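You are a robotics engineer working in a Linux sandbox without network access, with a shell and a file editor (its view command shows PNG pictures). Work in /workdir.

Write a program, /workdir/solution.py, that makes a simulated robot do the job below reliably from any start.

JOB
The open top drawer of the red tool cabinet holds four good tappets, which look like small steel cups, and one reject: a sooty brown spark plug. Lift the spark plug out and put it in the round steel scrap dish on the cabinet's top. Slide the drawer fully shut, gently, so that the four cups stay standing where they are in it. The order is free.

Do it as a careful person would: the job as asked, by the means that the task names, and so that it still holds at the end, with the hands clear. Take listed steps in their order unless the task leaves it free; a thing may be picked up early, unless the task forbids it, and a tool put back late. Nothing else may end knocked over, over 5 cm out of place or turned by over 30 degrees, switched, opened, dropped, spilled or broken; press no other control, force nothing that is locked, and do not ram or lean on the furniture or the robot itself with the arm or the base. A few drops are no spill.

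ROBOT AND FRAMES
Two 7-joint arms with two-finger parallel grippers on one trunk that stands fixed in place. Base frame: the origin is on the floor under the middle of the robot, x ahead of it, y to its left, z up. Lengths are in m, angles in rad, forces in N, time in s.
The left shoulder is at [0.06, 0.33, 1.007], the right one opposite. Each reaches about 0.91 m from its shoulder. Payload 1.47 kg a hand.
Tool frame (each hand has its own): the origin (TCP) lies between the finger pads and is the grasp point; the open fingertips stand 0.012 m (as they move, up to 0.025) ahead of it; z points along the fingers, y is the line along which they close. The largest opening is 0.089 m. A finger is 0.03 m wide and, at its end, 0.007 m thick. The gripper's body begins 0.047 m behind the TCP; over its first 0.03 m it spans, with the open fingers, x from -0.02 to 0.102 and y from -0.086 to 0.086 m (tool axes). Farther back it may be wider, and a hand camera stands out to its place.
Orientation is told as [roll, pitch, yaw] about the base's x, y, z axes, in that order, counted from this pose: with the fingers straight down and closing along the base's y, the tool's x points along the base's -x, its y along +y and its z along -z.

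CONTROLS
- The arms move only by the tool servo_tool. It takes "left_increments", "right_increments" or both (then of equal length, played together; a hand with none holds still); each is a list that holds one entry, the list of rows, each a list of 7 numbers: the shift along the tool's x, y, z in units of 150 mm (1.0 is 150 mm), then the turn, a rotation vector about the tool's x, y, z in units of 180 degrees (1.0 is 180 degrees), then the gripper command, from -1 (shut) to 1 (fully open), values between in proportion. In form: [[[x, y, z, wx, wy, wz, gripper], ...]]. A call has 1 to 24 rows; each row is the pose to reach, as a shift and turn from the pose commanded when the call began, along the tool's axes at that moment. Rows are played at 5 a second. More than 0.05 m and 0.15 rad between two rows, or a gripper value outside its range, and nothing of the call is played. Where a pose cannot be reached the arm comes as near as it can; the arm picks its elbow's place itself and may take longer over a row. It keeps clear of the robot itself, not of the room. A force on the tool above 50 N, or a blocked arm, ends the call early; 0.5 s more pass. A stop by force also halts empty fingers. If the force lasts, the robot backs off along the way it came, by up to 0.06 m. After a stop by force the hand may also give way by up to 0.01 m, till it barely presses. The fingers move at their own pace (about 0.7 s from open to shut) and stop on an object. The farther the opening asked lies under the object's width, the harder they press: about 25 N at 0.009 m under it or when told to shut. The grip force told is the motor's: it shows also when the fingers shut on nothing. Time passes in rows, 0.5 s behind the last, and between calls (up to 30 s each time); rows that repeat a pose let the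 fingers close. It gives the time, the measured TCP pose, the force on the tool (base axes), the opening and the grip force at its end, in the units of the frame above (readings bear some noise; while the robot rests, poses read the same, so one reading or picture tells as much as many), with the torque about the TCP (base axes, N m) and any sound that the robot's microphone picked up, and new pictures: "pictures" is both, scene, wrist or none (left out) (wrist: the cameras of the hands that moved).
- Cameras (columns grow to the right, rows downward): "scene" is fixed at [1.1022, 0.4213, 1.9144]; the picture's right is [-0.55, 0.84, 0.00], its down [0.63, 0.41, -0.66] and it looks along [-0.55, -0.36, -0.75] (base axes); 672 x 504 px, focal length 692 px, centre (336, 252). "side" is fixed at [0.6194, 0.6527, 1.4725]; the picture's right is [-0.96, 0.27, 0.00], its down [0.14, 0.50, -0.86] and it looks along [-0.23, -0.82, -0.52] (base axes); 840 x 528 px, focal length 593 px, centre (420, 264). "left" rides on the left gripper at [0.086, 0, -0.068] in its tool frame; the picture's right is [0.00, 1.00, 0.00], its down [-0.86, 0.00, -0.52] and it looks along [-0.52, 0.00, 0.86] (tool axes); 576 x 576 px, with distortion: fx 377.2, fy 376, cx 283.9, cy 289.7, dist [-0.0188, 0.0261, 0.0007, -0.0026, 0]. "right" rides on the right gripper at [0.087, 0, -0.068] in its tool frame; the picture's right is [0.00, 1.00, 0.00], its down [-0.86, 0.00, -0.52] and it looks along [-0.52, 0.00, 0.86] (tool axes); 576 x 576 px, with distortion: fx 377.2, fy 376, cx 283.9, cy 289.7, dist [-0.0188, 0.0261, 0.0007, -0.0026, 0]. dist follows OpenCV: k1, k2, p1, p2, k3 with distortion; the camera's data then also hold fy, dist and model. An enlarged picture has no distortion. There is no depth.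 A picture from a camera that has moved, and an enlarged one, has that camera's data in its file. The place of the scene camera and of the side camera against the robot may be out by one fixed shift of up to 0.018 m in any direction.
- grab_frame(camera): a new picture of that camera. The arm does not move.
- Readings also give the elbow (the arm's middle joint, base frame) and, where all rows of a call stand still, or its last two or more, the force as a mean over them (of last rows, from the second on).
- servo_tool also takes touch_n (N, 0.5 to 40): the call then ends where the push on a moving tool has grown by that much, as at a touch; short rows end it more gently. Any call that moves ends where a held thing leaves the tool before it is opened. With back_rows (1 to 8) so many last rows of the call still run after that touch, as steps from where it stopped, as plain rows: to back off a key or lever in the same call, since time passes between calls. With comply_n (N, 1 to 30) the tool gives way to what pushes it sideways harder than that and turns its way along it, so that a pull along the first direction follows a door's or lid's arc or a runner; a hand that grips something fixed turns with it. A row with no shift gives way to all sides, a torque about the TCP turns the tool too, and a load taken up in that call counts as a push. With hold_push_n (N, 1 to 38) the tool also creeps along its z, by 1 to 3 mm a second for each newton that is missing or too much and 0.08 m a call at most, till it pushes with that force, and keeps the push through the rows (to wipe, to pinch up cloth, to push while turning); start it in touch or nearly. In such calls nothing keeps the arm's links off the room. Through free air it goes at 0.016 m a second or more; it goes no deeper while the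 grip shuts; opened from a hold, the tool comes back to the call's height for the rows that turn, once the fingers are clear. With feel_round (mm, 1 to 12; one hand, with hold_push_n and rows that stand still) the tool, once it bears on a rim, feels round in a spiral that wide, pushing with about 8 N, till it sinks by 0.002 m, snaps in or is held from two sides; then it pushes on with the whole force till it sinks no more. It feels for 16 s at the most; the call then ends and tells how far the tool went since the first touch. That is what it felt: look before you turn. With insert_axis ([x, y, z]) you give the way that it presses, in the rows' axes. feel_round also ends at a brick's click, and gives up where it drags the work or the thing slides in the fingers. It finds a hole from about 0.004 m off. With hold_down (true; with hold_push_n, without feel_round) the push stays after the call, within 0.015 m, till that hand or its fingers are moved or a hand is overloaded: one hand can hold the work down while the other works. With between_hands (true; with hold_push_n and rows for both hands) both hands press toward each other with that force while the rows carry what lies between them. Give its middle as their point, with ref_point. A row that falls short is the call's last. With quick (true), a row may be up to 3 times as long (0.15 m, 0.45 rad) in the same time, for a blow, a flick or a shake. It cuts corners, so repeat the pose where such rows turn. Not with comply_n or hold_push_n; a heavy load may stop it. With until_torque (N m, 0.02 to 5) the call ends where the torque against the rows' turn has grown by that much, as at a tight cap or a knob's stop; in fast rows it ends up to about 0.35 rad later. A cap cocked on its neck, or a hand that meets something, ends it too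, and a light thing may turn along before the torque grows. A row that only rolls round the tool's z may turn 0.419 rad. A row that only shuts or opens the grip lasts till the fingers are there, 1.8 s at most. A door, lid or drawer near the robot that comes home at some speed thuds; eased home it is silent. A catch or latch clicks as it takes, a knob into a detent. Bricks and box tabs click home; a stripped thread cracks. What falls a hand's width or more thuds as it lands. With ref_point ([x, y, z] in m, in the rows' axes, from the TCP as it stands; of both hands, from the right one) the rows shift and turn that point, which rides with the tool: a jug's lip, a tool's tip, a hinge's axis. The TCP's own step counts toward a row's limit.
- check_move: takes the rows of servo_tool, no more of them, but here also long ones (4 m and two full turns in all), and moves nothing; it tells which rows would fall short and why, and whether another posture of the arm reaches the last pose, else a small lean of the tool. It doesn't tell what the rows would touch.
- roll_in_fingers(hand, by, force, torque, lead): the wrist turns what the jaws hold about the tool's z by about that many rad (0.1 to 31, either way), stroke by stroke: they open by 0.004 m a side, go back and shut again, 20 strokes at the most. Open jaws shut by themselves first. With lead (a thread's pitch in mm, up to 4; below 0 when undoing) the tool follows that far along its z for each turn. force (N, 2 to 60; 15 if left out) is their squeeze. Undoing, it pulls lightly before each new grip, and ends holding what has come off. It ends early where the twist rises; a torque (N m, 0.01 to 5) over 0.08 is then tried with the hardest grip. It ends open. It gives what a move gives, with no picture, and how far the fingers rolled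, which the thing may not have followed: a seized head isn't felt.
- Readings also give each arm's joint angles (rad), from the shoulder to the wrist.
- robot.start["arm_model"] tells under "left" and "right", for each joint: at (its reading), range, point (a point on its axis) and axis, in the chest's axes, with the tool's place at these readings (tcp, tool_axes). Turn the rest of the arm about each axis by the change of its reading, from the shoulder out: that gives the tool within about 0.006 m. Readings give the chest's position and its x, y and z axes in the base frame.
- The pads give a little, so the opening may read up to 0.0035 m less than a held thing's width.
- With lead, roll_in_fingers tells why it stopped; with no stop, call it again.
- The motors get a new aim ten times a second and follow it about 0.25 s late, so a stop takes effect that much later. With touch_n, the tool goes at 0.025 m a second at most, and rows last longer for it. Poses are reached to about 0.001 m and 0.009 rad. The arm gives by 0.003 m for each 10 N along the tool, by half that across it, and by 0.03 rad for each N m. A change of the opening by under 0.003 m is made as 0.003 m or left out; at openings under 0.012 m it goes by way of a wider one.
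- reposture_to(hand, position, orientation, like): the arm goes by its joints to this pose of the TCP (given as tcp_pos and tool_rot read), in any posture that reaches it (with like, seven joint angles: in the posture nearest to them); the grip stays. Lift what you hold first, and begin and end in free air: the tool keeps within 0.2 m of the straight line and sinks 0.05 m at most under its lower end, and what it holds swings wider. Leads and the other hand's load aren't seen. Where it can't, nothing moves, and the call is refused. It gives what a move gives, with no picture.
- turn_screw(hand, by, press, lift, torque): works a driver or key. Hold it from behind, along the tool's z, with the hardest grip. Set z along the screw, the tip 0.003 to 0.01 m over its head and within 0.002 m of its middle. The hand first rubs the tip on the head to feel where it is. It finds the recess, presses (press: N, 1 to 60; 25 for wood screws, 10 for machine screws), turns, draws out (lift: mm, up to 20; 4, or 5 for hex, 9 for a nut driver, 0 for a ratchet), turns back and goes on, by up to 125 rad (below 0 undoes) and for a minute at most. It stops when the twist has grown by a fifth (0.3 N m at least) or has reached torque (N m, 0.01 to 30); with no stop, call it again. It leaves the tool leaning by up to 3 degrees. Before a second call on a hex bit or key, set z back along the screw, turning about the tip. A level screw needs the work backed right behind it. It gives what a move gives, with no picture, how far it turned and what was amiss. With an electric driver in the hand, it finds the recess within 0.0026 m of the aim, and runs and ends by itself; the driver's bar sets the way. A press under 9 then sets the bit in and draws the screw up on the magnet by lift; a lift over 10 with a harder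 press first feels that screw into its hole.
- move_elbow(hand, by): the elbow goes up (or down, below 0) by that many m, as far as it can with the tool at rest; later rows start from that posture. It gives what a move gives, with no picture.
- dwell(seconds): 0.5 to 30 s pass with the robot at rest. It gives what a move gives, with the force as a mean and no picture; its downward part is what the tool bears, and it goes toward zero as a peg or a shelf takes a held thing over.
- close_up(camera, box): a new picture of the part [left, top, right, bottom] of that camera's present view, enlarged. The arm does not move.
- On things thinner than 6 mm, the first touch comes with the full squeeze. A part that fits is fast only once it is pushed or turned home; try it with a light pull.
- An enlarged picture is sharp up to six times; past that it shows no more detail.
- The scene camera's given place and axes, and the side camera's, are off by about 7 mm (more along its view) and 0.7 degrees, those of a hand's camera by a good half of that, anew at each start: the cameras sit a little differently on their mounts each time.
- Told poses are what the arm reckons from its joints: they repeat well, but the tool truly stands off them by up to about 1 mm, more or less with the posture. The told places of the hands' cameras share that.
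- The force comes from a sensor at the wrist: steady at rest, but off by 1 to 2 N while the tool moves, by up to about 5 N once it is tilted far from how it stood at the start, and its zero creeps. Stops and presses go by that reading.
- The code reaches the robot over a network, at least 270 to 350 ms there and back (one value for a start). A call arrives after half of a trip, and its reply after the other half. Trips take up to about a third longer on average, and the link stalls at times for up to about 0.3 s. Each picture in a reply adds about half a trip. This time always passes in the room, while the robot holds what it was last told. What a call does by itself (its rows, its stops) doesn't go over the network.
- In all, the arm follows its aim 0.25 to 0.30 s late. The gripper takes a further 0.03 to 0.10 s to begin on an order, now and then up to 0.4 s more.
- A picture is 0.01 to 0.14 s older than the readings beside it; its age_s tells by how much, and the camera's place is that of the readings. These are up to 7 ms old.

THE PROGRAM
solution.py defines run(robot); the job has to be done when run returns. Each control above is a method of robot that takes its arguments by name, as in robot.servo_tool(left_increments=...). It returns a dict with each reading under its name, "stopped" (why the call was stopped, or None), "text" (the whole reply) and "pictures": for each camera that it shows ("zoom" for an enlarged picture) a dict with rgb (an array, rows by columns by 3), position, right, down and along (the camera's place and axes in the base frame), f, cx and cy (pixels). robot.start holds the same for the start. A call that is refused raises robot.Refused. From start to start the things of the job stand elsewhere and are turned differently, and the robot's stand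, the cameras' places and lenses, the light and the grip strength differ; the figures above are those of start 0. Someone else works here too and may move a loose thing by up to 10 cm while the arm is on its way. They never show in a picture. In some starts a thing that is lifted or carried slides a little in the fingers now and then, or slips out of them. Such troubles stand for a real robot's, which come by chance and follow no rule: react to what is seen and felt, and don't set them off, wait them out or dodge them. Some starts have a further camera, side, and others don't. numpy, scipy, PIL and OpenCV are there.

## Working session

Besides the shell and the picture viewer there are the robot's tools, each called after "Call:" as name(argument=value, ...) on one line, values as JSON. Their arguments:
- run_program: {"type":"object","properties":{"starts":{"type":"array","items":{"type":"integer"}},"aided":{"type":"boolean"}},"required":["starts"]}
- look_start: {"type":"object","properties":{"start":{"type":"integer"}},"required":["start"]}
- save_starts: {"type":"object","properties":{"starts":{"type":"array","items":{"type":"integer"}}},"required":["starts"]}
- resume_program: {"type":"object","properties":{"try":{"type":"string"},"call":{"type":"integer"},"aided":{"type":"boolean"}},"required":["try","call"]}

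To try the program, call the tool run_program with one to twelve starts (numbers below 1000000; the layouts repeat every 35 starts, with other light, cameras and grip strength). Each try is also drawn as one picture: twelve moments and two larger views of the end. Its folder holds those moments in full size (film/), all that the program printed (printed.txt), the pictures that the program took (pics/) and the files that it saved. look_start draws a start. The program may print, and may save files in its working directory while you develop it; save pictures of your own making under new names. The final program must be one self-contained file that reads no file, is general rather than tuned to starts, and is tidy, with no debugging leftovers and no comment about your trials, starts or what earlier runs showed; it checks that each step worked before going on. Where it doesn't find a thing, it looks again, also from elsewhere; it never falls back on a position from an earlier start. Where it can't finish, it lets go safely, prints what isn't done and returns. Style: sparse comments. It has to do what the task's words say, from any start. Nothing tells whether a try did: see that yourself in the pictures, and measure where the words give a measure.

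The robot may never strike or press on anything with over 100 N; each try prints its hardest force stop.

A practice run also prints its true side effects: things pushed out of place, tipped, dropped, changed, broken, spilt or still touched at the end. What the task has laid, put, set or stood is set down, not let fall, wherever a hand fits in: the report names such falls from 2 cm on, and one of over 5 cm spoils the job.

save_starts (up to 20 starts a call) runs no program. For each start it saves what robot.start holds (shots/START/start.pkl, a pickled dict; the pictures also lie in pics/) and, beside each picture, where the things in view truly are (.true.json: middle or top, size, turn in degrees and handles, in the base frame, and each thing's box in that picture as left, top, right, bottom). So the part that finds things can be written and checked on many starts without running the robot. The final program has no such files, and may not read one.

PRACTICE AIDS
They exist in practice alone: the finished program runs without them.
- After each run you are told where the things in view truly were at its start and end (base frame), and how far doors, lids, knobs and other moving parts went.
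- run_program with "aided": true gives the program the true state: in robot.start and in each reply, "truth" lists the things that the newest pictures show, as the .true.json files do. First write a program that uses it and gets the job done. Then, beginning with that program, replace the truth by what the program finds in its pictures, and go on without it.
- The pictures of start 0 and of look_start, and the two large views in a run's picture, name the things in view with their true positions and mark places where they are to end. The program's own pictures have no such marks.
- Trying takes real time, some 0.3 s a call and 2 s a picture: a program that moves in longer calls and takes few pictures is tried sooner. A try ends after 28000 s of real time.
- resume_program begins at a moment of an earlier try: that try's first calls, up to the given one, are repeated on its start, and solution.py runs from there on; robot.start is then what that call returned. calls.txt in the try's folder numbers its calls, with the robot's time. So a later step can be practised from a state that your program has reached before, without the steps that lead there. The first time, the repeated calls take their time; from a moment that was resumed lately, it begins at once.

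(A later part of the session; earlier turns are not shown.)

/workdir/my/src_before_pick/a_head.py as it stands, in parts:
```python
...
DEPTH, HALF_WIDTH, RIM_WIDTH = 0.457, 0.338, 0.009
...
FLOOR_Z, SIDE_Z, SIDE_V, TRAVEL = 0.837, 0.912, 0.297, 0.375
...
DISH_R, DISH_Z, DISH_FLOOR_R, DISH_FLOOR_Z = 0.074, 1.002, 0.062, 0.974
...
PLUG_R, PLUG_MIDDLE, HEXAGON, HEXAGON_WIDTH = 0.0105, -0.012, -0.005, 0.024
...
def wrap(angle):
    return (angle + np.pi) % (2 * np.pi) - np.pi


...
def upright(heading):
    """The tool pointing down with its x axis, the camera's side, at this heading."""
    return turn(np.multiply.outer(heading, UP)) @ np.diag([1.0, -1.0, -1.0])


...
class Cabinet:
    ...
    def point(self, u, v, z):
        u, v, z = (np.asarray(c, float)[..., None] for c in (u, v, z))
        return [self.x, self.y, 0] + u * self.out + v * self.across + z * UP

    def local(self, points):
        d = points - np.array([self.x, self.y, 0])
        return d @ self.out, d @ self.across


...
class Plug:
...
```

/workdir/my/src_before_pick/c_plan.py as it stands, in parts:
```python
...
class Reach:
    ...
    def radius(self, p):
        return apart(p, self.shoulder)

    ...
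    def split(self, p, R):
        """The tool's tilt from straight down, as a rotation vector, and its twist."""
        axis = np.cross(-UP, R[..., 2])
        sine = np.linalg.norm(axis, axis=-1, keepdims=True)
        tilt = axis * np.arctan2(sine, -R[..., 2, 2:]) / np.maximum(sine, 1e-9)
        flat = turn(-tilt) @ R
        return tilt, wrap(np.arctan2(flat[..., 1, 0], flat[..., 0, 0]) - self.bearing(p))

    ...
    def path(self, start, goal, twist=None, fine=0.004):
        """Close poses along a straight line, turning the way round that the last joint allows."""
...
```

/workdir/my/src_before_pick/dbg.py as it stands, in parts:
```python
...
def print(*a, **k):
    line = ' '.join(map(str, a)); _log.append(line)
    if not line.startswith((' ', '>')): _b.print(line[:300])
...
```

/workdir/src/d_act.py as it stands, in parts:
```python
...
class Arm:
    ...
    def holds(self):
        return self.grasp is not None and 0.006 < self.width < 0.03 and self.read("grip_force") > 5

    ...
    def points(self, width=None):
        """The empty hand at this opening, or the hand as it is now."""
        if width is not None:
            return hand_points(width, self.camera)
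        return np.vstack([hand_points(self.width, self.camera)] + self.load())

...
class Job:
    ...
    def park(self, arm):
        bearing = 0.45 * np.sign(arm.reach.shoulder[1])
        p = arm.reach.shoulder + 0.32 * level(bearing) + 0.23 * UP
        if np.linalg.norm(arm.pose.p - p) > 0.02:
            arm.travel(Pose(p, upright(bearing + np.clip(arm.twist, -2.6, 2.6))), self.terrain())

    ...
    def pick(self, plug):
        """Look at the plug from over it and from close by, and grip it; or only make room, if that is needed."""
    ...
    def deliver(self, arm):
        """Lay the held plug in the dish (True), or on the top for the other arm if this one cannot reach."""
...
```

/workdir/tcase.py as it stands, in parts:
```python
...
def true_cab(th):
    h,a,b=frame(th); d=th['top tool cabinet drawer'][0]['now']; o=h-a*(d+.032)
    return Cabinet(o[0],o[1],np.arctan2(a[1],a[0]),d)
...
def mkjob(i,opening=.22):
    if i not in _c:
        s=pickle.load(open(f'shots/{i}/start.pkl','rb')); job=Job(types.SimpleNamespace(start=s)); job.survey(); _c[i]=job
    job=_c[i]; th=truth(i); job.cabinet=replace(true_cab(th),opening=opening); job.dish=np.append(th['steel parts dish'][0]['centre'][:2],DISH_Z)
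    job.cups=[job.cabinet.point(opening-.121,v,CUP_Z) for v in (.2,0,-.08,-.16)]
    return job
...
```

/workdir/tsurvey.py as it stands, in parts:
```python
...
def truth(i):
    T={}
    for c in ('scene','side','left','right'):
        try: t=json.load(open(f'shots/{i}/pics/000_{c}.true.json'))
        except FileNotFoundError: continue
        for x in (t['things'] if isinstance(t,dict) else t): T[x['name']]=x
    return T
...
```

Call:
run_program(starts=[12,20,0,2,6,9,16,21,32,34], aided=true)

```text
start 12: the program ran to its end; ended at 179 s after 104 calls; force stops 0; side effects: none; picture: runs/015_start12/film.png
truly, at the start (base frame, m): sooty spark plug middle [0.587, 0.05, 0.848], turned -135.0 degrees; steel parts dish middle [0.762, -0.064, 0.981], turned 136.0 degrees; top tool cabinet drawer middle [0.633, 0.145, 0.863], slid to 0.22 (shut 0.0, open 0.375)
truly, at the end (base frame, m): sooty spark plug middle [0.779, -0.05, 0.987], turned -22.0 degrees; steel parts dish middle [0.762, -0.064, 0.981], turned 135.0 degrees; top tool cabinet drawer middle [0.789, -0.011, 0.863], slid to -0.0 (shut 0.0, open 0.375)
truly, parts that move: top tool cabinet drawer slides from 0 (shut) to 375 (open) mm: 220 at the start, -0 to 220 on the way, -0 at the end; second tool cabinet drawer slides from 0 (shut) to 375 (open) mm: 0 at the start, 0 to 0 on the way, 0 at the end; third tool cabinet drawer slides from 0 (shut) to 375 (open) mm: 0 at the start, 0 to 0 on the way, 0 at the end; fourth tool cabinet drawer slides from 0 (shut) to 375 (open) mm: 0 at the start, 0 to 0 on the way, 0 at the end
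kind drop_way
dropped at [ 0.658  -0.0079  1.0482]
trying again: the right hand did not get there: staged drop
search_plug pick deliver search_plug pick deliver let_go search_plug slide | grasps 5

start 20: the program ran to its end; ended at 171 s after 98 calls; force stops 0; side effects: none; picture: runs/015_start20/film.png
truly, at the start (base frame, m): sooty spark plug middle [0.587, 0.05, 0.848], turned -135.0 degrees; steel parts dish middle [0.615, -0.174, 0.981], turned -11.0 degrees; top tool cabinet drawer middle [0.633, 0.145, 0.863], slid to 0.22 (shut 0.0, open 0.375); rusty nut middle [0.593, -0.171, 0.978], turned 69.0 degrees; rusty washer middle [0.619, -0.152, 0.975], turned 29.0 degrees; rusty washer middle [0.613, -0.196, 0.975], turned 109.0 degrees; rusty nut middle [0.637, -0.178, 0.978], turned -11.0 degrees; bucket tappet middle [0.487, 0.008, 0.85], turned -135.0 degrees
truly, at the end (base frame, m): sooty spark plug middle [0.611, -0.152, 0.987], turned -163.0 degrees; steel parts dish middle [0.615, -0.174, 0.981], turned -11.0 degrees; top tool cabinet drawer middle [0.789, -0.011, 0.863], slid to -0.0 (shut 0.0, open 0.375)
truly, parts that move: top tool cabinet drawer slides from 0 (shut) to 375 (open) mm: 220 at the start, -0 to 220 on the way, -0 at the end; second tool cabinet drawer slides from 0 (shut) to 375 (open) mm: 0 at the start, 0 to 0 on the way, 0 at the end
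kind drop_way
dropped at [ 0.5998 -0.0443  1.0446]
trying again: the right hand did not get there: staged drop
search_plug pick deliver search_plug pick deliver let_go search_plug slide | grasps 4

start 0: the program ran to its end; ended at 152 s after 85 calls; force stops 0; side effects: none; picture: runs/015_start0/film.png
truly, at the start (base frame, m): sooty spark plug middle [0.587, 0.05, 0.848], turned -135.0 degrees; steel parts dish middle [0.675, -0.107, 0.981], turned -152.0 degrees; top tool cabinet drawer middle [0.633, 0.145, 0.863], slid to 0.22 (shut 0.0, open 0.375)
truly, at the end (base frame, m): sooty spark plug middle [0.664, -0.091, 0.986], turned -158.0 degrees; steel parts dish middle [0.675, -0.107, 0.981], turned -152.0 degrees; top tool cabinet drawer middle [0.789, -0.011, 0.863], slid to -0.0 (shut 0.0, open 0.375)
truly, parts that move: top tool cabinet drawer slides from 0 (shut) to 375 (open) mm: 220 at the start, -0 to 220 on the way, -0 at the end; second tool cabinet drawer slides from 0 (shut) to 375 (open) mm: 0 at the start, 0 to 0 on the way, 0 at the end
kind belief
plug belief [0.5754087  0.10522559 0.8475    ]
trying again: the spark plug is no longer where it was seen
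dish belief [ 0.76836445 -0.15732293  1.002     ]
search_plug pick search_plug pick deliver search_dish let_go search_plug slide | grasps 4

start 2: the program ran to its end; ended at 174 s after 94 calls; force stops 0; side effects: none; picture: runs/015_start2/film.png
truly, at the start (base frame, m): sooty spark plug middle [0.45, -0.379, 0.848], turned -180.0 degrees; steel parts dish middle [0.324, -0.716, 0.981], turned 62.0 degrees; top tool cabinet drawer middle [0.55, -0.346, 0.863], slid to 0.22 (shut 0.0, open 0.375); rusty nut middle [0.334, -0.697, 0.978], turned 62.0 degrees; rusty washer middle [0.304, -0.706, 0.975], turned 102.0 degrees; rusty washer middle [0.344, -0.724, 0.975], turned -178.0 degrees; rusty nut middle [0.315, -0.736, 0.978], turned 142.0 degrees; bucket tappet middle [0.35, -0.339, 0.85], turned 180.0 degrees
truly, at the end (base frame, m): sooty spark plug middle [0.322, -0.715, 0.985], turned 12.0 degrees; steel parts dish middle [0.324, -0.716, 0.981], turned 62.0 degrees; top tool cabinet drawer middle [0.55, -0.566, 0.863], slid to -0.0 (shut 0.0, open 0.375); rusty nut middle [0.34, -0.694, 0.978], turned 66.0 degrees; rusty washer middle [0.304, -0.707, 0.975], turned 103.0 degrees; rusty washer middle [0.344, -0.724, 0.975], turned -178.0 degrees; rusty nut middle [0.313, -0.736, 0.978], turned 144.0 degrees; bucket tappet middle [0.35, -0.56, 0.85], turned -180.0 degrees; bucket tappet middle [0.55, -0.56, 0.85], turned -180.0 degrees
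truly, parts that move: top tool cabinet drawer slides from 0 (shut) to 375 (open) mm: 220 at the start, -0 to 220 on the way, -0 at the end; third tool cabinet drawer slides from 0 (shut) to 375 (open) mm: 0 at the start, 0 to 0 on the way, 0 at the end; fourth tool cabinet drawer slides from 0 (shut) to 375 (open) mm: 0 at the start, 0 to 0 on the way, 0 at the end; second tool cabinet drawer slides from 0 (shut) to 375 (open) mm: 0 at the start, 0 to 0 on the way, 0 at the end
kind drop_way
dropped at [ 0.3621 -0.5902  1.0422]
trying again: the right hand did not get there: staged drop
search_plug pick deliver search_plug pick deliver let_go search_plug slide | grasps 4

start 6: the program ran to its end; ended at 165 s after 92 calls; force stops 0; side effects: none; picture: runs/015_start6/film.png
truly, at the start (base frame, m): sooty spark plug middle [0.38, 0.5, 0.848], turned -90.0 degrees; steel parts dish middle [0.545, 0.406, 0.981], turned -51.0 degrees; top tool cabinet drawer middle [0.346, 0.6, 0.863], slid to 0.22 (shut 0.0, open 0.375); rusty washer middle [0.529, 0.391, 0.975], turned 69.0 degrees; rusty nut middle [0.53, 0.422, 0.978], turned 29.0 degrees; rusty nut middle [0.559, 0.389, 0.978], turned -51.0 degrees; rusty washer middle [0.562, 0.42, 0.975], turned -11.0 degrees; bucket tappet middle [0.339, 0.4, 0.85], turned -90.0 degrees
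truly, at the end (base frame, m): sooty spark plug middle [0.546, 0.411, 0.985], turned 144.0 degrees; steel parts dish middle [0.545, 0.406, 0.981], turned -51.0 degrees; top tool cabinet drawer middle [0.566, 0.6, 0.863], slid to -0.0 (shut 0.0, open 0.375); rusty nut middle [0.53, 0.422, 0.978], turned 29.0 degrees; rusty washer middle [0.529, 0.391, 0.975], turned 69.0 degrees; rusty nut middle [0.559, 0.389, 0.978], turned -51.0 degrees; bucket tappet middle [0.56, 0.4, 0.85], turned -90.0 degrees
truly, parts that move: top tool cabinet drawer slides from 0 (shut) to 375 (open) mm: 220 at the start, -0 to 220 on the way, -0 at the end; second tool cabinet drawer slides from 0 (shut) to 375 (open) mm: 0 at the start, 0 to 0 on the way, 0 at the end; third tool cabinet drawer slides from 0 (shut) to 375 (open) mm: 0 at the start, 0 to 0 on the way, 0 at the end; fourth tool cabinet drawer slides from 0 (shut) to 375 (open) mm: 0 at the start, 0 to 0 on the way, 0 at the end
kind drop_way
dropped at [0.4804 0.4448 1.0435]
trying again: the left hand did not get there: staged drop
search_plug pick deliver search_plug pick deliver let_go search_plug slide | grasps 4

start 9: the program ran to its end; ended at 377 s after 223 calls; force stops 0; side effects: none; picture: runs/015_start9/film.png
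truly, at the start (base frame, m): sooty spark plug middle [0.657, 0.121, 0.848], turned -135.0 degrees; steel parts dish middle [0.86, -0.174, 0.981], turned 139.0 degrees; top tool cabinet drawer middle [0.704, 0.215, 0.863], slid to 0.22 (shut 0.0, open 0.375); bucket tappet middle [0.558, 0.079, 0.85], turned -135.0 degrees
truly, at the end (base frame, m): sooty spark plug middle [0.842, -0.186, 0.984], turned 24.0 degrees; steel parts dish middle [0.86, -0.174, 0.981], turned 139.0 degrees; top tool cabinet drawer middle [0.859, 0.06, 0.863], slid to -0.0 (shut 0.0, open 0.375)
truly, parts that move: top tool cabinet drawer slides from 0 (shut) to 375 (open) mm: 220 at the start, -0 to 220 on the way, -0 at the end; second tool cabinet drawer slides from 0 (shut) to 375 (open) mm: 0 at the start, 0 to 0 on the way, 0 at the end; third tool cabinet drawer slides from 0 (shut) to 375 (open) mm: 0 at the start, 0 to 0 on the way, 0 at the end; fourth tool cabinet drawer slides from 0 (shut) to 375 (open) mm: 0 at the start, 0 to 0 on the way, 0 at the end
kind drop_way
dropped at [ 0.7656 -0.059   1.049 ]
trying again: the right hand did not get there: staged drop
trying again: the right hand did not get there: stopped in row 7 (right hand): the force on the tool changed by as much as was asked; the commanded pose now lies on the row's line, as far along as the tool got
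search_plug pick deliver search_plug pick peer nudge search_plug pick peer nudge search_plug pick peer nudge search_plug pick deliver lay_on_top let_go search_plug pick deliver let_go search_plug slide | grasps 12

start 16: the program ran to its end; ended at 159 s after 89 calls; force stops 0; side effects: none; picture: runs/015_start16/film.png
truly, at the start (base frame, m): sooty spark plug middle [0.45, -0.379, 0.848], turned -180.0 degrees; steel parts dish middle [0.514, -0.657, 0.981], turned -178.0 degrees; top tool cabinet drawer middle [0.55, -0.346, 0.863], slid to 0.22 (shut 0.0, open 0.375); bucket tappet middle [0.35, -0.339, 0.85], turned 180.0 degrees
truly, at the end (base frame, m): sooty spark plug middle [0.519, -0.641, 0.986], turned 178.0 degrees; steel parts dish middle [0.514, -0.657, 0.981], turned -178.0 degrees; top tool cabinet drawer middle [0.55, -0.566, 0.863], slid to -0.0 (shut 0.0, open 0.375); rusty washer middle [0.511, -0.635, 0.975], turned -58.0 degrees; rusty nut middle [0.492, -0.658, 0.978], turned -178.0 degrees; rusty nut middle [0.536, -0.655, 0.978], turned -98.0 degrees; rusty washer middle [0.515, -0.679, 0.975], turned -138.0 degrees; bucket tappet middle [0.35, -0.56, 0.85], turned -180.0 degrees; bucket tappet middle [0.55, -0.56, 0.85], turned -180.0 degrees
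truly, parts that move: top tool cabinet drawer slides from 0 (shut) to 375 (open) mm: 220 at the start, -0 to 220 on the way, -0 at the end; second tool cabinet drawer slides from 0 (shut) to 375 (open) mm: 0 at the start, 0 to 0 on the way, 0 at the end; fourth tool cabinet drawer slides from 0 (shut) to 375 (open) mm: 0 at the start, 0 to 0 on the way, 0 at the end
kind belief
plug belief [ 0.44105723 -0.29404815  0.8475    ]
trying again: the spark plug is no longer where it was seen
dish belief [ 0.60061192 -0.61927197  1.002     ]
search_plug pick search_plug pick deliver search_dish peer let_go search_plug slide | grasps 4

start 21: the program ran to its end; ended at 88 s after 51 calls; force stops 0; side effects: none; picture: runs/015_start21/film.png
truly, at the start (base frame, m): sooty spark plug middle [0.587, 0.05, 0.848], turned -135.0 degrees; steel parts dish middle [0.797, -0.288, 0.981], turned -178.0 degrees; top tool cabinet drawer middle [0.633, 0.145, 0.863], slid to 0.22 (shut 0.0, open 0.375)
truly, at the end (base frame, m): sooty spark plug middle [0.577, -0.135, 0.97], turned -146.0 degrees; steel parts dish middle [0.797, -0.288, 0.981], turned -178.0 degrees; top tool cabinet drawer middle [0.633, 0.145, 0.863], slid to 0.22 (shut 0.0, open 0.375)
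truly, parts that move: top tool cabinet drawer slides from 0 (shut) to 375 (open) mm: 220 at the start, 220 to 220 on the way, 220 at the end; second tool cabinet drawer slides from 0 (shut) to 375 (open) mm: 0 at the start, 0 to 0 on the way, 0 at the end; third tool cabinet drawer slides from 0 (shut) to 375 (open) mm: 0 at the start, 0 to 0 on the way, 0 at the end; fourth tool cabinet drawer slides from 0 (shut) to 375 (open) mm: 0 at the start, 0 to 0 on the way, 0 at the end
kind belief
plug belief [0.50680954 0.08058894 0.8475    ]
trying again: the spark plug is no longer where it was seen
dish belief [ 0.87229161 -0.32514909  1.002     ]
trying again: there is no free way
trying again: there is no free way
trying again: there is no free way
trying again: there is no free way
trying again: there is no free way
trying again: there is no free way
trying again: there is no free way
trying again: there is no free way
trying again: there is no free way
trying again: there is no free way
trying again: there is no free way
trying again: there is no free way
trying again: there is no free way
trying again: there is no free way
not done: putting the spark plug in the dish; shutting the drawer (the spark plug was not found or could not be carried)
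search_plug pick search_plug pick deliver deliver deliver deliver deliver deliver deliver deliver deliver deliver deliver deliver deliver deliver lay_on_top let_go | grasps 3

start 32: the program ran to its end; ended at 150 s after 85 calls; force stops 0; side effects: none; picture: runs/015_start32/film.png
truly, at the start (base frame, m): sooty spark plug middle [0.657, 0.021, 0.848], turned -45.0 degrees; steel parts dish middle [0.814, 0.09, 0.981], turned -112.0 degrees; top tool cabinet drawer middle [0.562, 0.068, 0.863], slid to 0.22 (shut 0.0, open 0.375); bucket tappet middle [0.445, 0.176, 0.85], turned -45.0 degrees; safety goggles middle [0.663, 0.395, 0.997], turned -35.0 degrees; bucket tappet middle [0.501, 0.12, 0.85], turned -45.0 degrees
truly, at the end (base frame, m): sooty spark plug middle [0.812, 0.085, 0.984], turned 128.0 degrees; steel parts dish middle [0.814, 0.09, 0.981], turned -112.0 degrees; top tool cabinet drawer middle [0.718, 0.223, 0.863], slid to -0.0 (shut 0.0, open 0.375); safety goggles middle [0.663, 0.395, 0.997], turned -35.0 degrees
truly, parts that move: top tool cabinet drawer slides from 0 (shut) to 375 (open) mm: 220 at the start, -0 to 220 on the way, -0 at the end; second tool cabinet drawer slides from 0 (shut) to 375 (open) mm: 0 at the start, 0 to 0 on the way, 0 at the end; fourth tool cabinet drawer slides from 0 (shut) to 375 (open) mm: 0 at the start, 0 to 0 on the way, 0 at the end
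kind belief
plug belief [ 0.6190508  -0.02303919  0.8475    ]
trying again: the spark plug is no longer where it was seen
dish belief [ 0.85739131 -0.00954954  1.002     ]
search_plug pick search_plug pick deliver search_dish let_go search_plug slide | grasps 3

start 34: the program ran to its end; ended at 166 s after 87 calls; force stops 0; side effects: none; picture: runs/015_start34/film.png
truly, at the start (base frame, m): sooty spark plug middle [0.587, 0.05, 0.848], turned -135.0 degrees; steel parts dish middle [0.845, -0.245, 0.981], turned -87.0 degrees; top tool cabinet drawer middle [0.633, 0.145, 0.863], slid to 0.22 (shut 0.0, open 0.375); bucket tappet middle [0.487, 0.008, 0.85], turned -135.0 degrees
truly, at the end (base frame, m): sooty spark plug middle [0.823, -0.239, 0.984], turned -4.0 degrees; steel parts dish middle [0.845, -0.245, 0.981], turned -87.0 degrees; top tool cabinet drawer middle [0.789, -0.011, 0.863], slid to -0.0 (shut 0.0, open 0.375)
truly, parts that move: top tool cabinet drawer slides from 0 (shut) to 375 (open) mm: 220 at the start, -0 to 220 on the way, -0 at the end; second tool cabinet drawer slides from 0 (shut) to 375 (open) mm: 0 at the start, 0 to 0 on the way, 0 at the end
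kind belief
plug belief [0.57338377 0.09785206 0.8475    ]
trying again: the spark plug is no longer where it was seen
dish belief [ 0.74615021 -0.23801095  1.002     ]
search_plug pick search_plug pick deliver let_go search_plug slide | grasps 3
```

```bash
cd /workdir && grep -vE '^   (frame)|^  cab' runs/015_start9/log.txt | cut -c1-175 | sed -n 20,175p
```

```text
   servo r n4 t36.5 p[0.6472, 0.1251, 0.8672] F[0.2, 0.3, 0.8] w0.0232 g27 q7 -1.75  
> deliver right
  release cost 6.4 tilt 32 tw 1.56 fall 0.0141 off [0. 0.]
   servo r n16 t45.1 p[0.6481, 0.1251, 1.049] F[-0.1, 0.2, -0.7] w0.0209 g26 q7 -1.72  
   servo r n11 t48.6 p[0.7656, -0.059, 1.049] F[0.2, 0.5, -0.5] w0.0209 g25 q7 -1.70  
dropped at [ 0.7656 -0.059   1.049 ]
   servo r n3 t50.3 p[0.7656, -0.0593, 1.0492] F[0.0, 0.1, 0.0] w0.0259 g0 q7 -1.70  
   servo r n4 t52.2 p[0.7656, -0.0593, 1.0492] F[0.0, 0.4, 0.2] w0.0000 g21 q7 -1.70  
trying again: the right hand did not get there: staged drop
   servo r n2 t54.0 p[0.7656, -0.0593, 1.0624] F[0.0, 0.3, 0.0] w0.0000 g21 q7 -1.70  
   servo r n4 t56.3 p[0.7656, -0.0591, 1.0623] F[0.2, 0.4, 0.1] w0.0887 g0 q7 -1.70  
> search_plug
  dish True [ 0.858  -0.1712  1.002 ] ERR [-0.002   0.0028]
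  plug top [ 0.8622 -0.0286  0.9705] hd 106.2 sc 0.75 ERR [ 0.0012 -0.0006  0.0005] true yaw 21.0
> pick
  grasp None
> peer
   servo r n3 t61.7 p[0.7652, -0.059, 1.1399] F[0.2, 0.2, -0.2] w0.0887 g0 q7 -1.68  
   servo r n5 t64.1 p[0.6373, -0.104, 1.1403] F[0.0, -0.1, 0.1] w0.0887 g0 q7 -2.00  
  plug top [ 0.8635 -0.0274  0.9705] hd 106.2 sc 0.69 ERR [0.0025 0.0006 0.0005] true yaw 21.0
  grasp None
> nudge
   servo r n16 t70.2 p[0.885, -0.0261, 1.1393] F[0.3, 0.5, 0.2] w0.0887 g0 q7 -0.79  
   servo r n3 t72.2 p[0.8838, -0.0242, 1.0627] F[0.4, 0.4, 0.1] w0.0887 g0 q7 -0.80  
   servo r n4 t74.5 p[0.8838, -0.0243, 1.0624] F[0.4, 0.5, 0.1] w0.0000 g21 q7 -0.80  
   servo r n4 t77.5 p[0.884, -0.025, 1.0177] F[0.3, 0.5, 0.4] w0.0000 g22 q7 -0.85  
   servo r n8 t80.3 p[0.884, -0.0252, 0.9884] F[0.2, 0.6, 0.2] w0.0000 g21 q7 -0.87  
   servo r n20 t85.6 p[0.8286, -0.0098, 0.9895] F[0.7, 0.4, 0.3] w0.0000 g21 q7 -0.95  
   servo r n7 t89.8 p[0.8285, -0.0096, 1.0617] F[0.4, 0.6, -0.1] w0.0000 g21 q7 -0.87  
   servo r n4 t92.1 p[0.8282, -0.0094, 1.0621] F[0.0, 0.5, 0.1] w0.0887 g0 q7 -0.86  
> search_plug
  dish True [ 0.8677 -0.1752  1.002 ] ERR [ 0.0077 -0.0012]
  plug top [ 0.8263 -0.0112  0.9705] hd 106.3 sc 0.76 ERR [ 0.0073 -0.0042  0.0005] true yaw 15.0
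> pick
  grasp None
> peer
   servo r n7 t98.3 p[0.8287, -0.0098, 1.2361] F[0.3, 0.4, 0.0] w0.0887 g0 q7 -0.69  
   servo r n24 t104.4 p[0.348, -0.4704, 1.2359] F[-0.2, 0.2, 0.1] w0.0887 g0 q7 -0.55  
   servo l n19 t109.5 p[0.4971, 0.2655, 1.2382] F[-0.2, -0.1, 0.2] w0.0887 g0 q7 0.30  
   servo l n19 t114.5 p[0.6281, 0.0833, 1.2376] F[0.3, -0.2, -0.2] w0.0887 g0 q7 2.68  
   servo l n4 t116.6 p[0.6292, 0.0841, 1.1403] F[-0.3, 0.0, 0.2] w0.0887 g0 q7 2.69  
  plug top [ 0.8216 -0.0086  0.9705] hd 103.3 sc 0.69 ERR [ 0.0026 -0.0016  0.0005] true yaw 15.0
  grasp None
> nudge
   servo l n4 t119.8 p[0.6291, 0.0841, 1.2374] F[0.6, -0.5, 0.3] w0.0887 g0 q7 2.68  
   servo l n18 t124.7 p[0.3486, 0.4692, 1.2364] F[-0.1, -0.1, 0.2] w0.0887 g0 q7 2.79  
   servo r n13 t129.4 p[0.6025, -0.2178, 1.2359] F[-0.2, 0.7, -0.1] w0.0887 g0 q7 -1.35  
   servo r n12 t133.9 p[0.8303, 0.01, 1.2369] F[0.2, 0.7, -0.1] w0.0887 g0 q7 -2.00  
   servo r n7 t136.5 p[0.83, 0.0102, 1.0618] F[0.2, 0.7, 0.0] w0.0887 g0 q7 -1.92  
   servo r n4 t138.8 p[0.83, 0.0098, 1.0623] F[0.0, 0.6, 0.2] w0.0000 g21 q7 -1.92  
   servo r n5 t142.1 p[0.8315, 0.0105, 1.0137] F[0.1, 0.5, 0.2] w0.0000 g21 q7 -2.02  
   servo r n8 t144.9 p[0.8307, 0.0105, 0.9893] F[1.1, 1.3, 4.2] w0.0000 g21 q7 -2.07  
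   servo r n1 t146.0 p[0.8306, 0.0104, 0.9889] F[1.7, 2.0, 6.9] w0.0000 g21 q7 -2.05  
   servo r n20 t148.6 p[0.8178, 0.0023, 0.981] F[0.2, 0.6, 1.2] w0.0000 g21 q7 -2.10 stopped in row 7 (right hand): the force on the tool changed by as much as was asked; the 
trying again: the right hand did not get there: stopped in row 7 (right hand): the force on the tool changed by as much as was asked; the commanded pose now lies on the row's 
   servo r n7 t153.1 p[0.8185, 0.0019, 1.0592] F[0.1, 0.5, -0.2] w0.0000 g21 q7 -1.98  
   servo r n1 t155.0 p[0.8178, 0.0028, 1.0612] F[0.1, 0.5, 0.0] w0.0000 g22 q7 -1.98  
   servo r n4 t157.3 p[0.8178, 0.0027, 1.0615] F[0.0, 0.6, 0.3] w0.0887 g0 q7 -1.98  
> search_plug
  dish True [ 0.8673 -0.1768  1.002 ] ERR [ 0.0073 -0.0028]
  plug top [ 0.8058 -0.0251  0.9705] hd 110.8 sc 0.77 ERR [ 0.0088 -0.0041  0.0005] true yaw 20.0
> pick
  grasp None
> peer
   servo r n3 t162.7 p[0.8179, 0.0021, 1.1397] F[0.1, 0.5, -0.1] w0.0887 g0 q7 -1.91  
   servo r n8 t165.9 p[0.63, -0.0873, 1.1409] F[-0.4, 0.3, 0.4] w0.0887 g0 q7 -2.08  
  plug top [ 0.799  -0.0205  0.9705] hd 106.3 sc 0.74 ERR [0.002  0.0005 0.0005] true yaw 20.0
  grasp None
> nudge
   servo r n4 t169.1 p[0.6303, -0.0872, 1.2368] F[0.1, 0.3, 0.0] w0.0887 g0 q7 -2.06  
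   servo r n17 t173.8 p[0.3479, -0.4685, 1.2376] F[0.2, 0.8, 0.4] w0.0887 g0 q7 -1.69  
   servo l n24 t179.9 p[0.5661, 0.2414, 1.2371] F[0.6, -0.3, -0.1] w0.0887 g0 q7 0.62  
   servo l n24 t186.0 p[0.8171, -0.0214, 1.2362] F[0.3, -0.3, -1.0] w0.0887 g0 q7 -1.86  
   servo l n7 t188.8 p[0.8167, -0.0215, 1.0619] F[0.3, 0.0, -0.4] w0.0887 g0 q7 -1.85  
   servo l n4 t191.1 p[0.8167, -0.0213, 1.0618] F[0.4, 0.0, -0.6] w0.0000 g21 q7 -1.85  
   servo l n4 t194.3 p[0.817, -0.0208, 1.0136] F[0.2, -0.2, -0.3] w0.0000 g21 q7 -1.92  
   servo l n8 t197.1 p[0.8172, -0.0208, 0.9845] F[0.5, -0.6, -0.5] w0.0000 g21 q7 -1.94  
   servo l n20 t202.4 p[0.7667, 0.0079, 0.9852] F[1.0, -0.4, 1.2] w0.0000 g21 q7 -2.06  
   servo l n7 t206.7 p[0.766, 0.0083, 1.0617] F[0.1, -0.4, -0.3] w0.0000 g21 q7 -1.97  
   servo l n4 t209.0 p[0.766, 0.0081, 1.0616] F[0.1, -0.5, -0.5] w0.0887 g0 q7 -1.98  
> search_plug
  dish True [ 0.8581 -0.1705  1.002 ] ERR [-0.0019  0.0035]
  plug top [0.748  0.0082 0.9705] hd 119.8 sc 0.88 ERR [-0.001   0.0022  0.0005] true yaw 30.0
> pick
  grasp ('left', np.float64(2.15), np.float64(0.044), array([-0.0136,  0.    ,  0.0148]), 'tilt', np.float64(24.0))
   servo l n11 t215.8 p[0.7453, 0.0137, 1.0614] F[0.5, 0.0, 0.3] w0.0887 g0 q7 -0.84  
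  plug top [0.7476 0.0085 0.9705] hd 119.7 sc 0.87 ERR [-0.0014  0.0025  0.0005] true yaw 30.0
  grasp ('left', np.float64(2.14), np.float64(0.044), array([-0.0136,  0.    ,  0.0148]), 'tilt', np.float64(24.0))
   servo l n1 t218.2 p[0.7441, 0.0127, 1.0616] F[0.0, -0.5, 0.2] w0.0887 g0 q7 -0.83  
   servo l n4 t220.3 p[0.744, 0.0128, 1.062] F[-0.1, -0.7, 0.3] w0.0436 g0 q7 -0.83  
   servo l n4 t223.3 p[0.7452, 0.0137, 1.0245] F[-0.1, -0.7, 0.0] w0.0436 g0 q7 -0.81  
  plug top [0.7477 0.0093 0.9705] hd 119.6 sc 0.88 ERR [-0.0013  0.0033  0.0005] true yaw 30.0
   servo l n1 t225.5 p[0.7451, 0.0135, 1.0247] F[-0.2, -0.5, 0.4] w0.0436 g0 q7 -0.81  
   servo l n8 t228.4 p[0.7449, 0.0139, 0.99] F[0.1, -0.4, 0.3] w0.0436 g0 q7 -0.88  
   servo l n4 t230.5 p[0.7449, 0.0141, 0.9902] F[-0.2, -0.4, 0.4] w0.0239 g26 q7 -0.88  
> deliver left
> lay_on_top left
> let_go left
   servo l n4 t233.3 p[0.7445, 0.0145, 1.0257] F[0.0, -0.7, -0.4] w0.0239 g26 q7 -0.83  
   servo l n7 t236.0 p[0.6466, -0.0666, 1.0276] F[0.1, -0.7, -0.1] w0.0239 g26 q7 -0.73  
   servo l n13 t239.8 p[0.6458, -0.0681, 0.9906] F[0.1, -0.4, 0.1] w0.0239 g26 q7 -0.77  
   servo l n4 t241.8 p[0.6458, -0.068, 0.9904] F[0.3, -0.2, 0.8] w0.0324 g0 q7 -0.77  
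   servo l n6 t245.9 p[0.6457, -0.0672, 1.0627] F[0.0, -0.8, 0.5] w0.0324 g0 q7 -0.70  
   servo l n4 t248.0 p[0.6458, -0.0671, 1.0622] F[0.0, -0.4, 0.2] w0.0887 g0 q7 -0.70  
> search_plug
  dish True [ 0.8664 -0.1746  1.002 ] ERR [ 0.0064 -0.0006]
  plug top [ 0.647  -0.0699  0.9705] hd 116.6 sc 0.83 ERR [-0.002   0.0031  0.0005] true yaw 27.0
> pick
  grasp ('right', np.float64(0.92), np.float64(0.044), array([-0.01  ,  0.    ,  0.0156]), 'tilt', np.float64(8.0))
   servo l n7 t254.2 p[0.6454, -0.0668, 1.2365] F[-0.1, -0.5, 0.0] w0.0887 g0 q7 -0.70  
   servo l n22 t259.9 p[0.3468, 0.4681, 1.2384] F[-0.6, -0.8, 0.4] w0.0887 g0 q7 -0.36  
   servo r n13 t263.8 p[0.5191, -0.2371, 1.2392] F[-0.5, 0.7, 0.4] w0.0887 g0 q7 0.06  
   servo r n12 t267.7 p[0.6447, -0.0649, 1.236] F[0.0, 0.6, 0.2] w0.0887 g0 q7 1.55  
   servo r n1 t268.8 p[0.645, -0.0663, 1.2378] F[-0.1, 0.5, 0.3] w0.0887 g0 q7 1.55  
   servo r n7 t271.4 p[0.6453, -0.0657, 1.0612] F[-0.3, 0.2, -0.1] w0.0884 g0 q7 1.52  
  plug top [ 0.6456 -0.0686  0.9705] hd 115.3 sc 0.79 ERR [-0.0034  0.0044  0.0005] true yaw 27.0
  grasp ('right', np.float64(0.92), np.float64(0.044), array([-0.01  ,  0.    ,  0.0156]), 'tilt', np.float64(8.0))
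   servo r n1 t274.3 p[0.6442, -0.0647, 1.0633] F[-0.5, 0.4, 0.4] w0.0887 g0 q7 1.55  
   servo r n4 t276.4 p[0.6442, -0.0648, 1.0631] F[-0.2, 0.3, 0.4] w0.0436 g0 q7 1.55  
   servo r n4 t279.3 p[0.6431, -0.064, 1.0225] F[-0.2, 0.2, 0.5] w0.0436 g0 q7 1.55  
  plug top [ 0.6451 -0.0677  0.9705] hd 115.2 sc 0.79 ERR [-0.0039  0.0053  0.0005] true yaw 27.0
   servo r n1 t281.5 p[0.6431, -0.0642, 1.0223] F[-0.2, 0.2, 0.4] w0.0436 g0 q7 1.55  
   servo r n7 t284.2 p[0.6435, -0.0636, 0.9871] F[-0.2, 0.3, 0.2] w0.0436 g0 q7 1.55  
   servo r n4 t286.3 p[0.6441, -0.0641, 0.9874] F[-0.3, 0.4, 1.1] w0.0239 g26 q7 1.56  
> deliver right
  release cost 7.3 tilt 36 tw -1.57 fall 0.0173 off [0. 0.]
   servo r n6 t290.1 p[0.6439, -0.064, 1.049] F[0.0, 0.4, -0.3] w0.0239 g26 q7 1.55  
   servo r n12 t293.8 p[0.8513, -0.1438, 1.0515] F[0.1, 0.6, -0.4] w0.0239 g26 q7 1.54  
   servo r n1 t294.9 p[0.8495, -0.1451, 1.0499] F[0.1, 0.2, -0.3] w0.0239 g26 q7 1.55  
  dish True [ 0.8587 -0.1687  1.002 ] ERR [-0.0013  0.0053]
  release cost 6.3 tilt 29 tw -1.31 fall 0.0095 off [-0.018 -0.012]
> let_go right
   servo r n3 t297.6 p[0.832, -0.183, 1.0495] F[0.1, 0.7, -0.3] w0.0239 g26 q7 1.20  
   servo r n1 t299.0 p[0.8331, -0.1824, 1.0451] F[0.0, 0.6, -0.3] w0.0239 g26 q7 1.19  
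   servo r n13 t302.9 p[0.8317, -0.183, 1.0093] F[0.0, 0.5, -0.3] w0.0239 g26 q7 1.18  
   servo r n4 t304.8 p[0.8317, -0.1831, 1.0096] F[-0.1, 0.5, 0.1] w0.0324 g0 q7 1.18  
   servo r n5 t308.1 p[0.8313, -0.1837, 1.0612] F[-0.2, 0.3, -0.3] w0.0324 g0 q7 1.20  
   servo r n4 t310.2 p[0.8318, -0.1828, 1.0619] F[-0.2, 0.5, -0.1] w0.0887 g0 q7 1.20  
> search_plug
  dish True [ 0.8585 -0.1703  1.002 ] ERR [-0.0015  0.0037]
  plug dish [ 0.8376 -0.1814  0.9865] hd 112.5 sc 0.72 ERR [-0.0044  0.0046  0.0025] true yaw 24.0
> slide
   servo r n7 t315.8 p[0.831, -0.1837, 1.2378] F[0.2, 0.7, -0.2] w0.0887 g0 q7 1.16  
   servo r n21 t321.2 p[0.3484, -0.4695, 1.2377] F[-0.1, 0.3, -0.1] w0.0887 g0 q7 1.33  
   servo l n24 t327.3 p[0.5586, 0.3567, 1.239] F[0.0, -0.5, 0.2] w0.0887 g0 q7 2.22  
   servo l n7 t330.0 p[0.5587, 0.3557, 1.0554] F[-0.1, -0.5, 0.1] w0.0887 g0 q7 2.21  
   servo l n4 t332.9 p[0.5588, 0.3557, 1.0556] F[0.1, -0.5, -0.2] w0.0000 g19 q7 2.21  
   servo l n11 t338.9 p[0.5548, 0.3613, 0.9353] F[0.1, -0.3, 0.3] w0.0000 g20 q7 2.12  
   servo l n19 t343.6 p[0.5802, 0.3359, 0.9356] F[-3.8, 1.5, 1.3] w0.0000 g20 q7 2.14  
   servo l n24 t349.4 p[0.6648, 0.2517, 0.9354] F[-1.7, 3.0, 0.6] w0.0000 g20 q7 2.25  
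   servo l n12 t352.7 p[0.7067, 0.2084, 0.9353] F[-1.7, 2.9, 1.3] w0.0000 g20 q7 2.33  
   servo l n24 t357.4 p[0.728, 0.1836, 0.9358] F[-1.1, 0.2, -0.5] w0.0000 g19 q7 2.36 stopped in row 19 (left hand): the force on the tool changed by as much as was asked; the
   servo l n8 t360.2 p[0.7109, 0.2008, 0.9359] F[0.0, -0.4, 0.2] w0.0000 g20 q7 2.33  
   servo l n11 t366.5 p[0.7105, 0.2018, 1.0617] F[0.5, -0.2, 0.4] w0.0000 g19 q7 2.40  
   servo l n4 t368.8 p[0.71, 0.2014, 1.0616] F[0.0, -0.5, 0.2] w0.0884 g0 q7 2.40  
   servo l n7 t372.1 p[0.7096, 0.2017, 1.2378] F[0.1, -0.1, 0.4] w0.0884 g0 q7 2.43  
```

View /workdir/runs/015_start9/film.png

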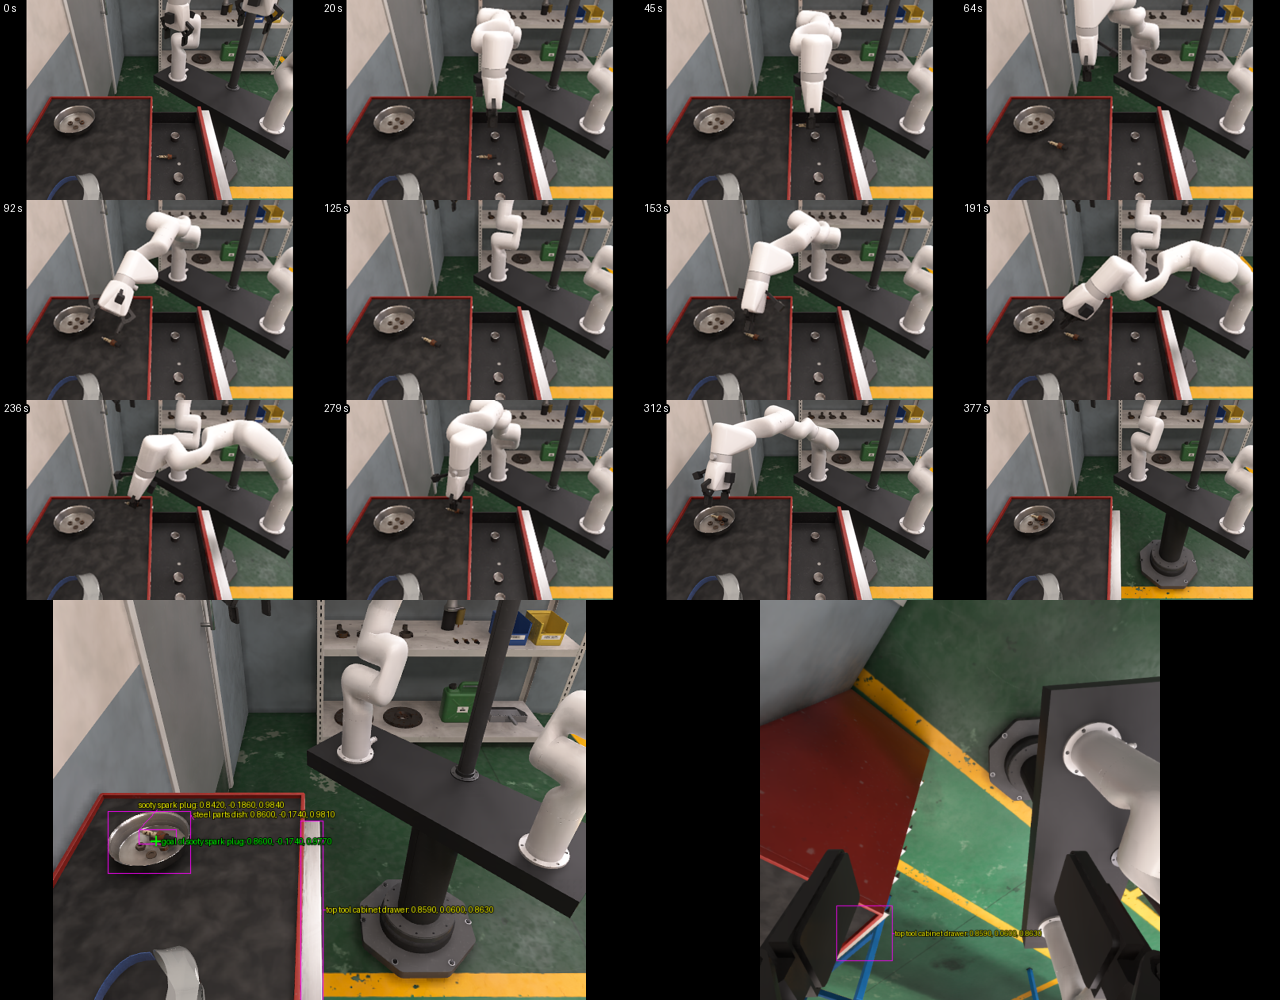

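```bash
cd /workdir && cat > tdish.py <<'E'
import sys
from tcase import *
from multiprocessing import Pool
import copy
def setpose(arm,q,tw=None):
    r=arm.readings; n=arm.name
    r[n+'_tcp_pos']=q.p; r[n+'_tool_rot']=Rotation.from_matrix(q.R@upright(np.pi).T).as_euler('xyz')
    t=arm.reach.split(q.p,q.R)[1]; old=arm.twist; t=old+wrap(t-old)
    j=list(r[n+'_joint angles']); j[6]=t*arm.reach.twist_sign; r[n+'_joint angles']=j
LOG={}
def follow(self,path,step,touch=None):
    job=LOG['job']; pts=self.points()
    u=min(job.cabinet.local(q.p+pts@q.R.T)[0].min() for q in path[::3]+path[-1:]); LOG['wall']=min(LOG['wall'],u+DEPTH)
    for q in path[::8]+path[-1:]: setpose(self,q)
def grip(self,w):
    self.opening=w; hold=self.grasp is not None and w==0
    self.readings[self.name+'_gripper_width']=.024 if hold else w; self.readings[self.name+'_grip_force']=25 if w==0 else 0
Arm.follow=follow; Arm.grip=grip
Job.look=lambda self,*arms:[None]*len(arms)
Job.note_dish=lambda self,v:True
find_nuts=lambda *a:None
import tcase; tcase.find_nuts=find_nuts
def one(a):
    i,u,v=a
    job=copy.deepcopy(mkjob(i)); job.clutter=np.zeros((0,3)); c=job.cabinet; job.dish=c.point(u,v,DISH_Z); LOG.update(job=job,wall=1)
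    plug=Plug(c.point(.07,.1,FLOOR_Z+PLUG_R),c.out,'drawer',1)
    job.note_plug=lambda *a:plug
    out=[]
    try:
        job.pick(plug); arm=next(a for a in job.arms if a.holds())
        for k in range(6):
            try:
                out.append('ok' if job.deliver(arm) else 'top'); break
            except Trouble as t: out.append(str(t)[:14])
        job.park(arm)
    except Trouble as t: out.append('X '+str(t))
    return i,u,v,out,round(LOG['wall'],3),round(float(min(a.reach.radius(job.dish) for a in job.arms)),2)
if __name__=='__main__':
    cv2.setNumThreads(1)
    for i in (0,9,2,6,32):
        j=mkjob(i); print(i,np.round(j.cabinet.local(j.dish),3))
    jobs=[(i,u,v) for i in (0,9,2,6,32) for u in (-.37,-.34,-.3,-.09) for v in (-.2,0,.12,.24)]
    with Pool(8) as P:
        for r in P.map(one,jobs,1):
            if r[3]!=['ok'] or r[4]<.02: print(r)
E
time python3 tdish.py; python3 - <<'E'
import sys; sys.path.insert(0,'/workdir')
from tcase import *
print([tuple(np.round(true_cab(truth(i)).local(np.array(truth(i)['steel parts dish'][0]['centre'])),2).tolist()) for i in range(35)])
E
```

```text
0 [-0.115  0.148]
9 [-0.293  0.165]
2 [-0.278  0.226]
6 [-0.107  0.194]
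32 [-0.101  0.162]
(0, -0.37, -0.2, ['top'], np.float64(0.24), 1.08)
(0, -0.37, 0, ['ok', 'X a place is out of reach'], np.float64(0.036), 0.91)
(0, -0.34, -0.2, ['top'], np.float64(0.24), 1.07)
(0, -0.3, -0.2, ['top'], np.float64(0.24), 1.04)
(9, -0.37, -0.2, ['top'], np.float64(0.257), 1.15)
(9, -0.37, 0, ['top'], np.float64(0.257), 1.0)
(9, -0.34, -0.2, ['top'], np.float64(0.257), 1.13)
(9, -0.34, 0, ['top'], np.float64(0.257), 0.98)
(9, -0.3, -0.2, ['top'], np.float64(0.257), 1.09)
(9, -0.3, 0, ['top'], np.float64(0.257), 0.96)
(9, -0.09, -0.2, ['top'], np.float64(0.257), 0.92)
(2, -0.37, 0.12, ['ok'], np.float64(0.009), 0.6)
(2, -0.37, 0.24, ['ok'], np.float64(0.009), 0.54)
(32, -0.37, 0.12, ['top'], np.float64(0.332), 0.91)
(32, -0.37, 0.24, ['top'], np.float64(0.333), 1.0)
(32, -0.34, 0.24, ['top'], np.float64(0.333), 0.99)
(32, -0.3, 0.24, ['top'], np.float64(0.333), 0.96)
[(-0.11, 0.15), (-0.27, 0.21), (-0.28, 0.23), (-0.19, 0.2), (-0.2, 0.13), (-0.14, 0.17), (-0.11, 0.19), (-0.13, 0.24), (-0.36, 0.18), (-0.29, 0.16), (-0.27, 0.16), (-0.14, 0.25), (-0.15, 0.06), (-0.28, 0.24), (-0.27, 0.17), (-0.25, 0.27), (-0.22, 0.04), (-0.12, 0.24), (-0.27, 0.26), (-0.1, 0.06), (-0.12, 0.24), (-0.33, 0.19), (-0.25, 0.09), (-0.1, 0.04), (-0.08, 0.15), (-0.15, 0.09), (-0.2, 0.12), (-0.11, 0.15), (-0.2, 0.22), (-0.14, 0.22), (-0.14, 0.12), (-0.19, 0.24), (-0.1, 0.16), (-0.08, 0.11), (-0.33, 0.13)]
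real	1m4.102s
user	1m59.388s
sys	0m0.752s
```

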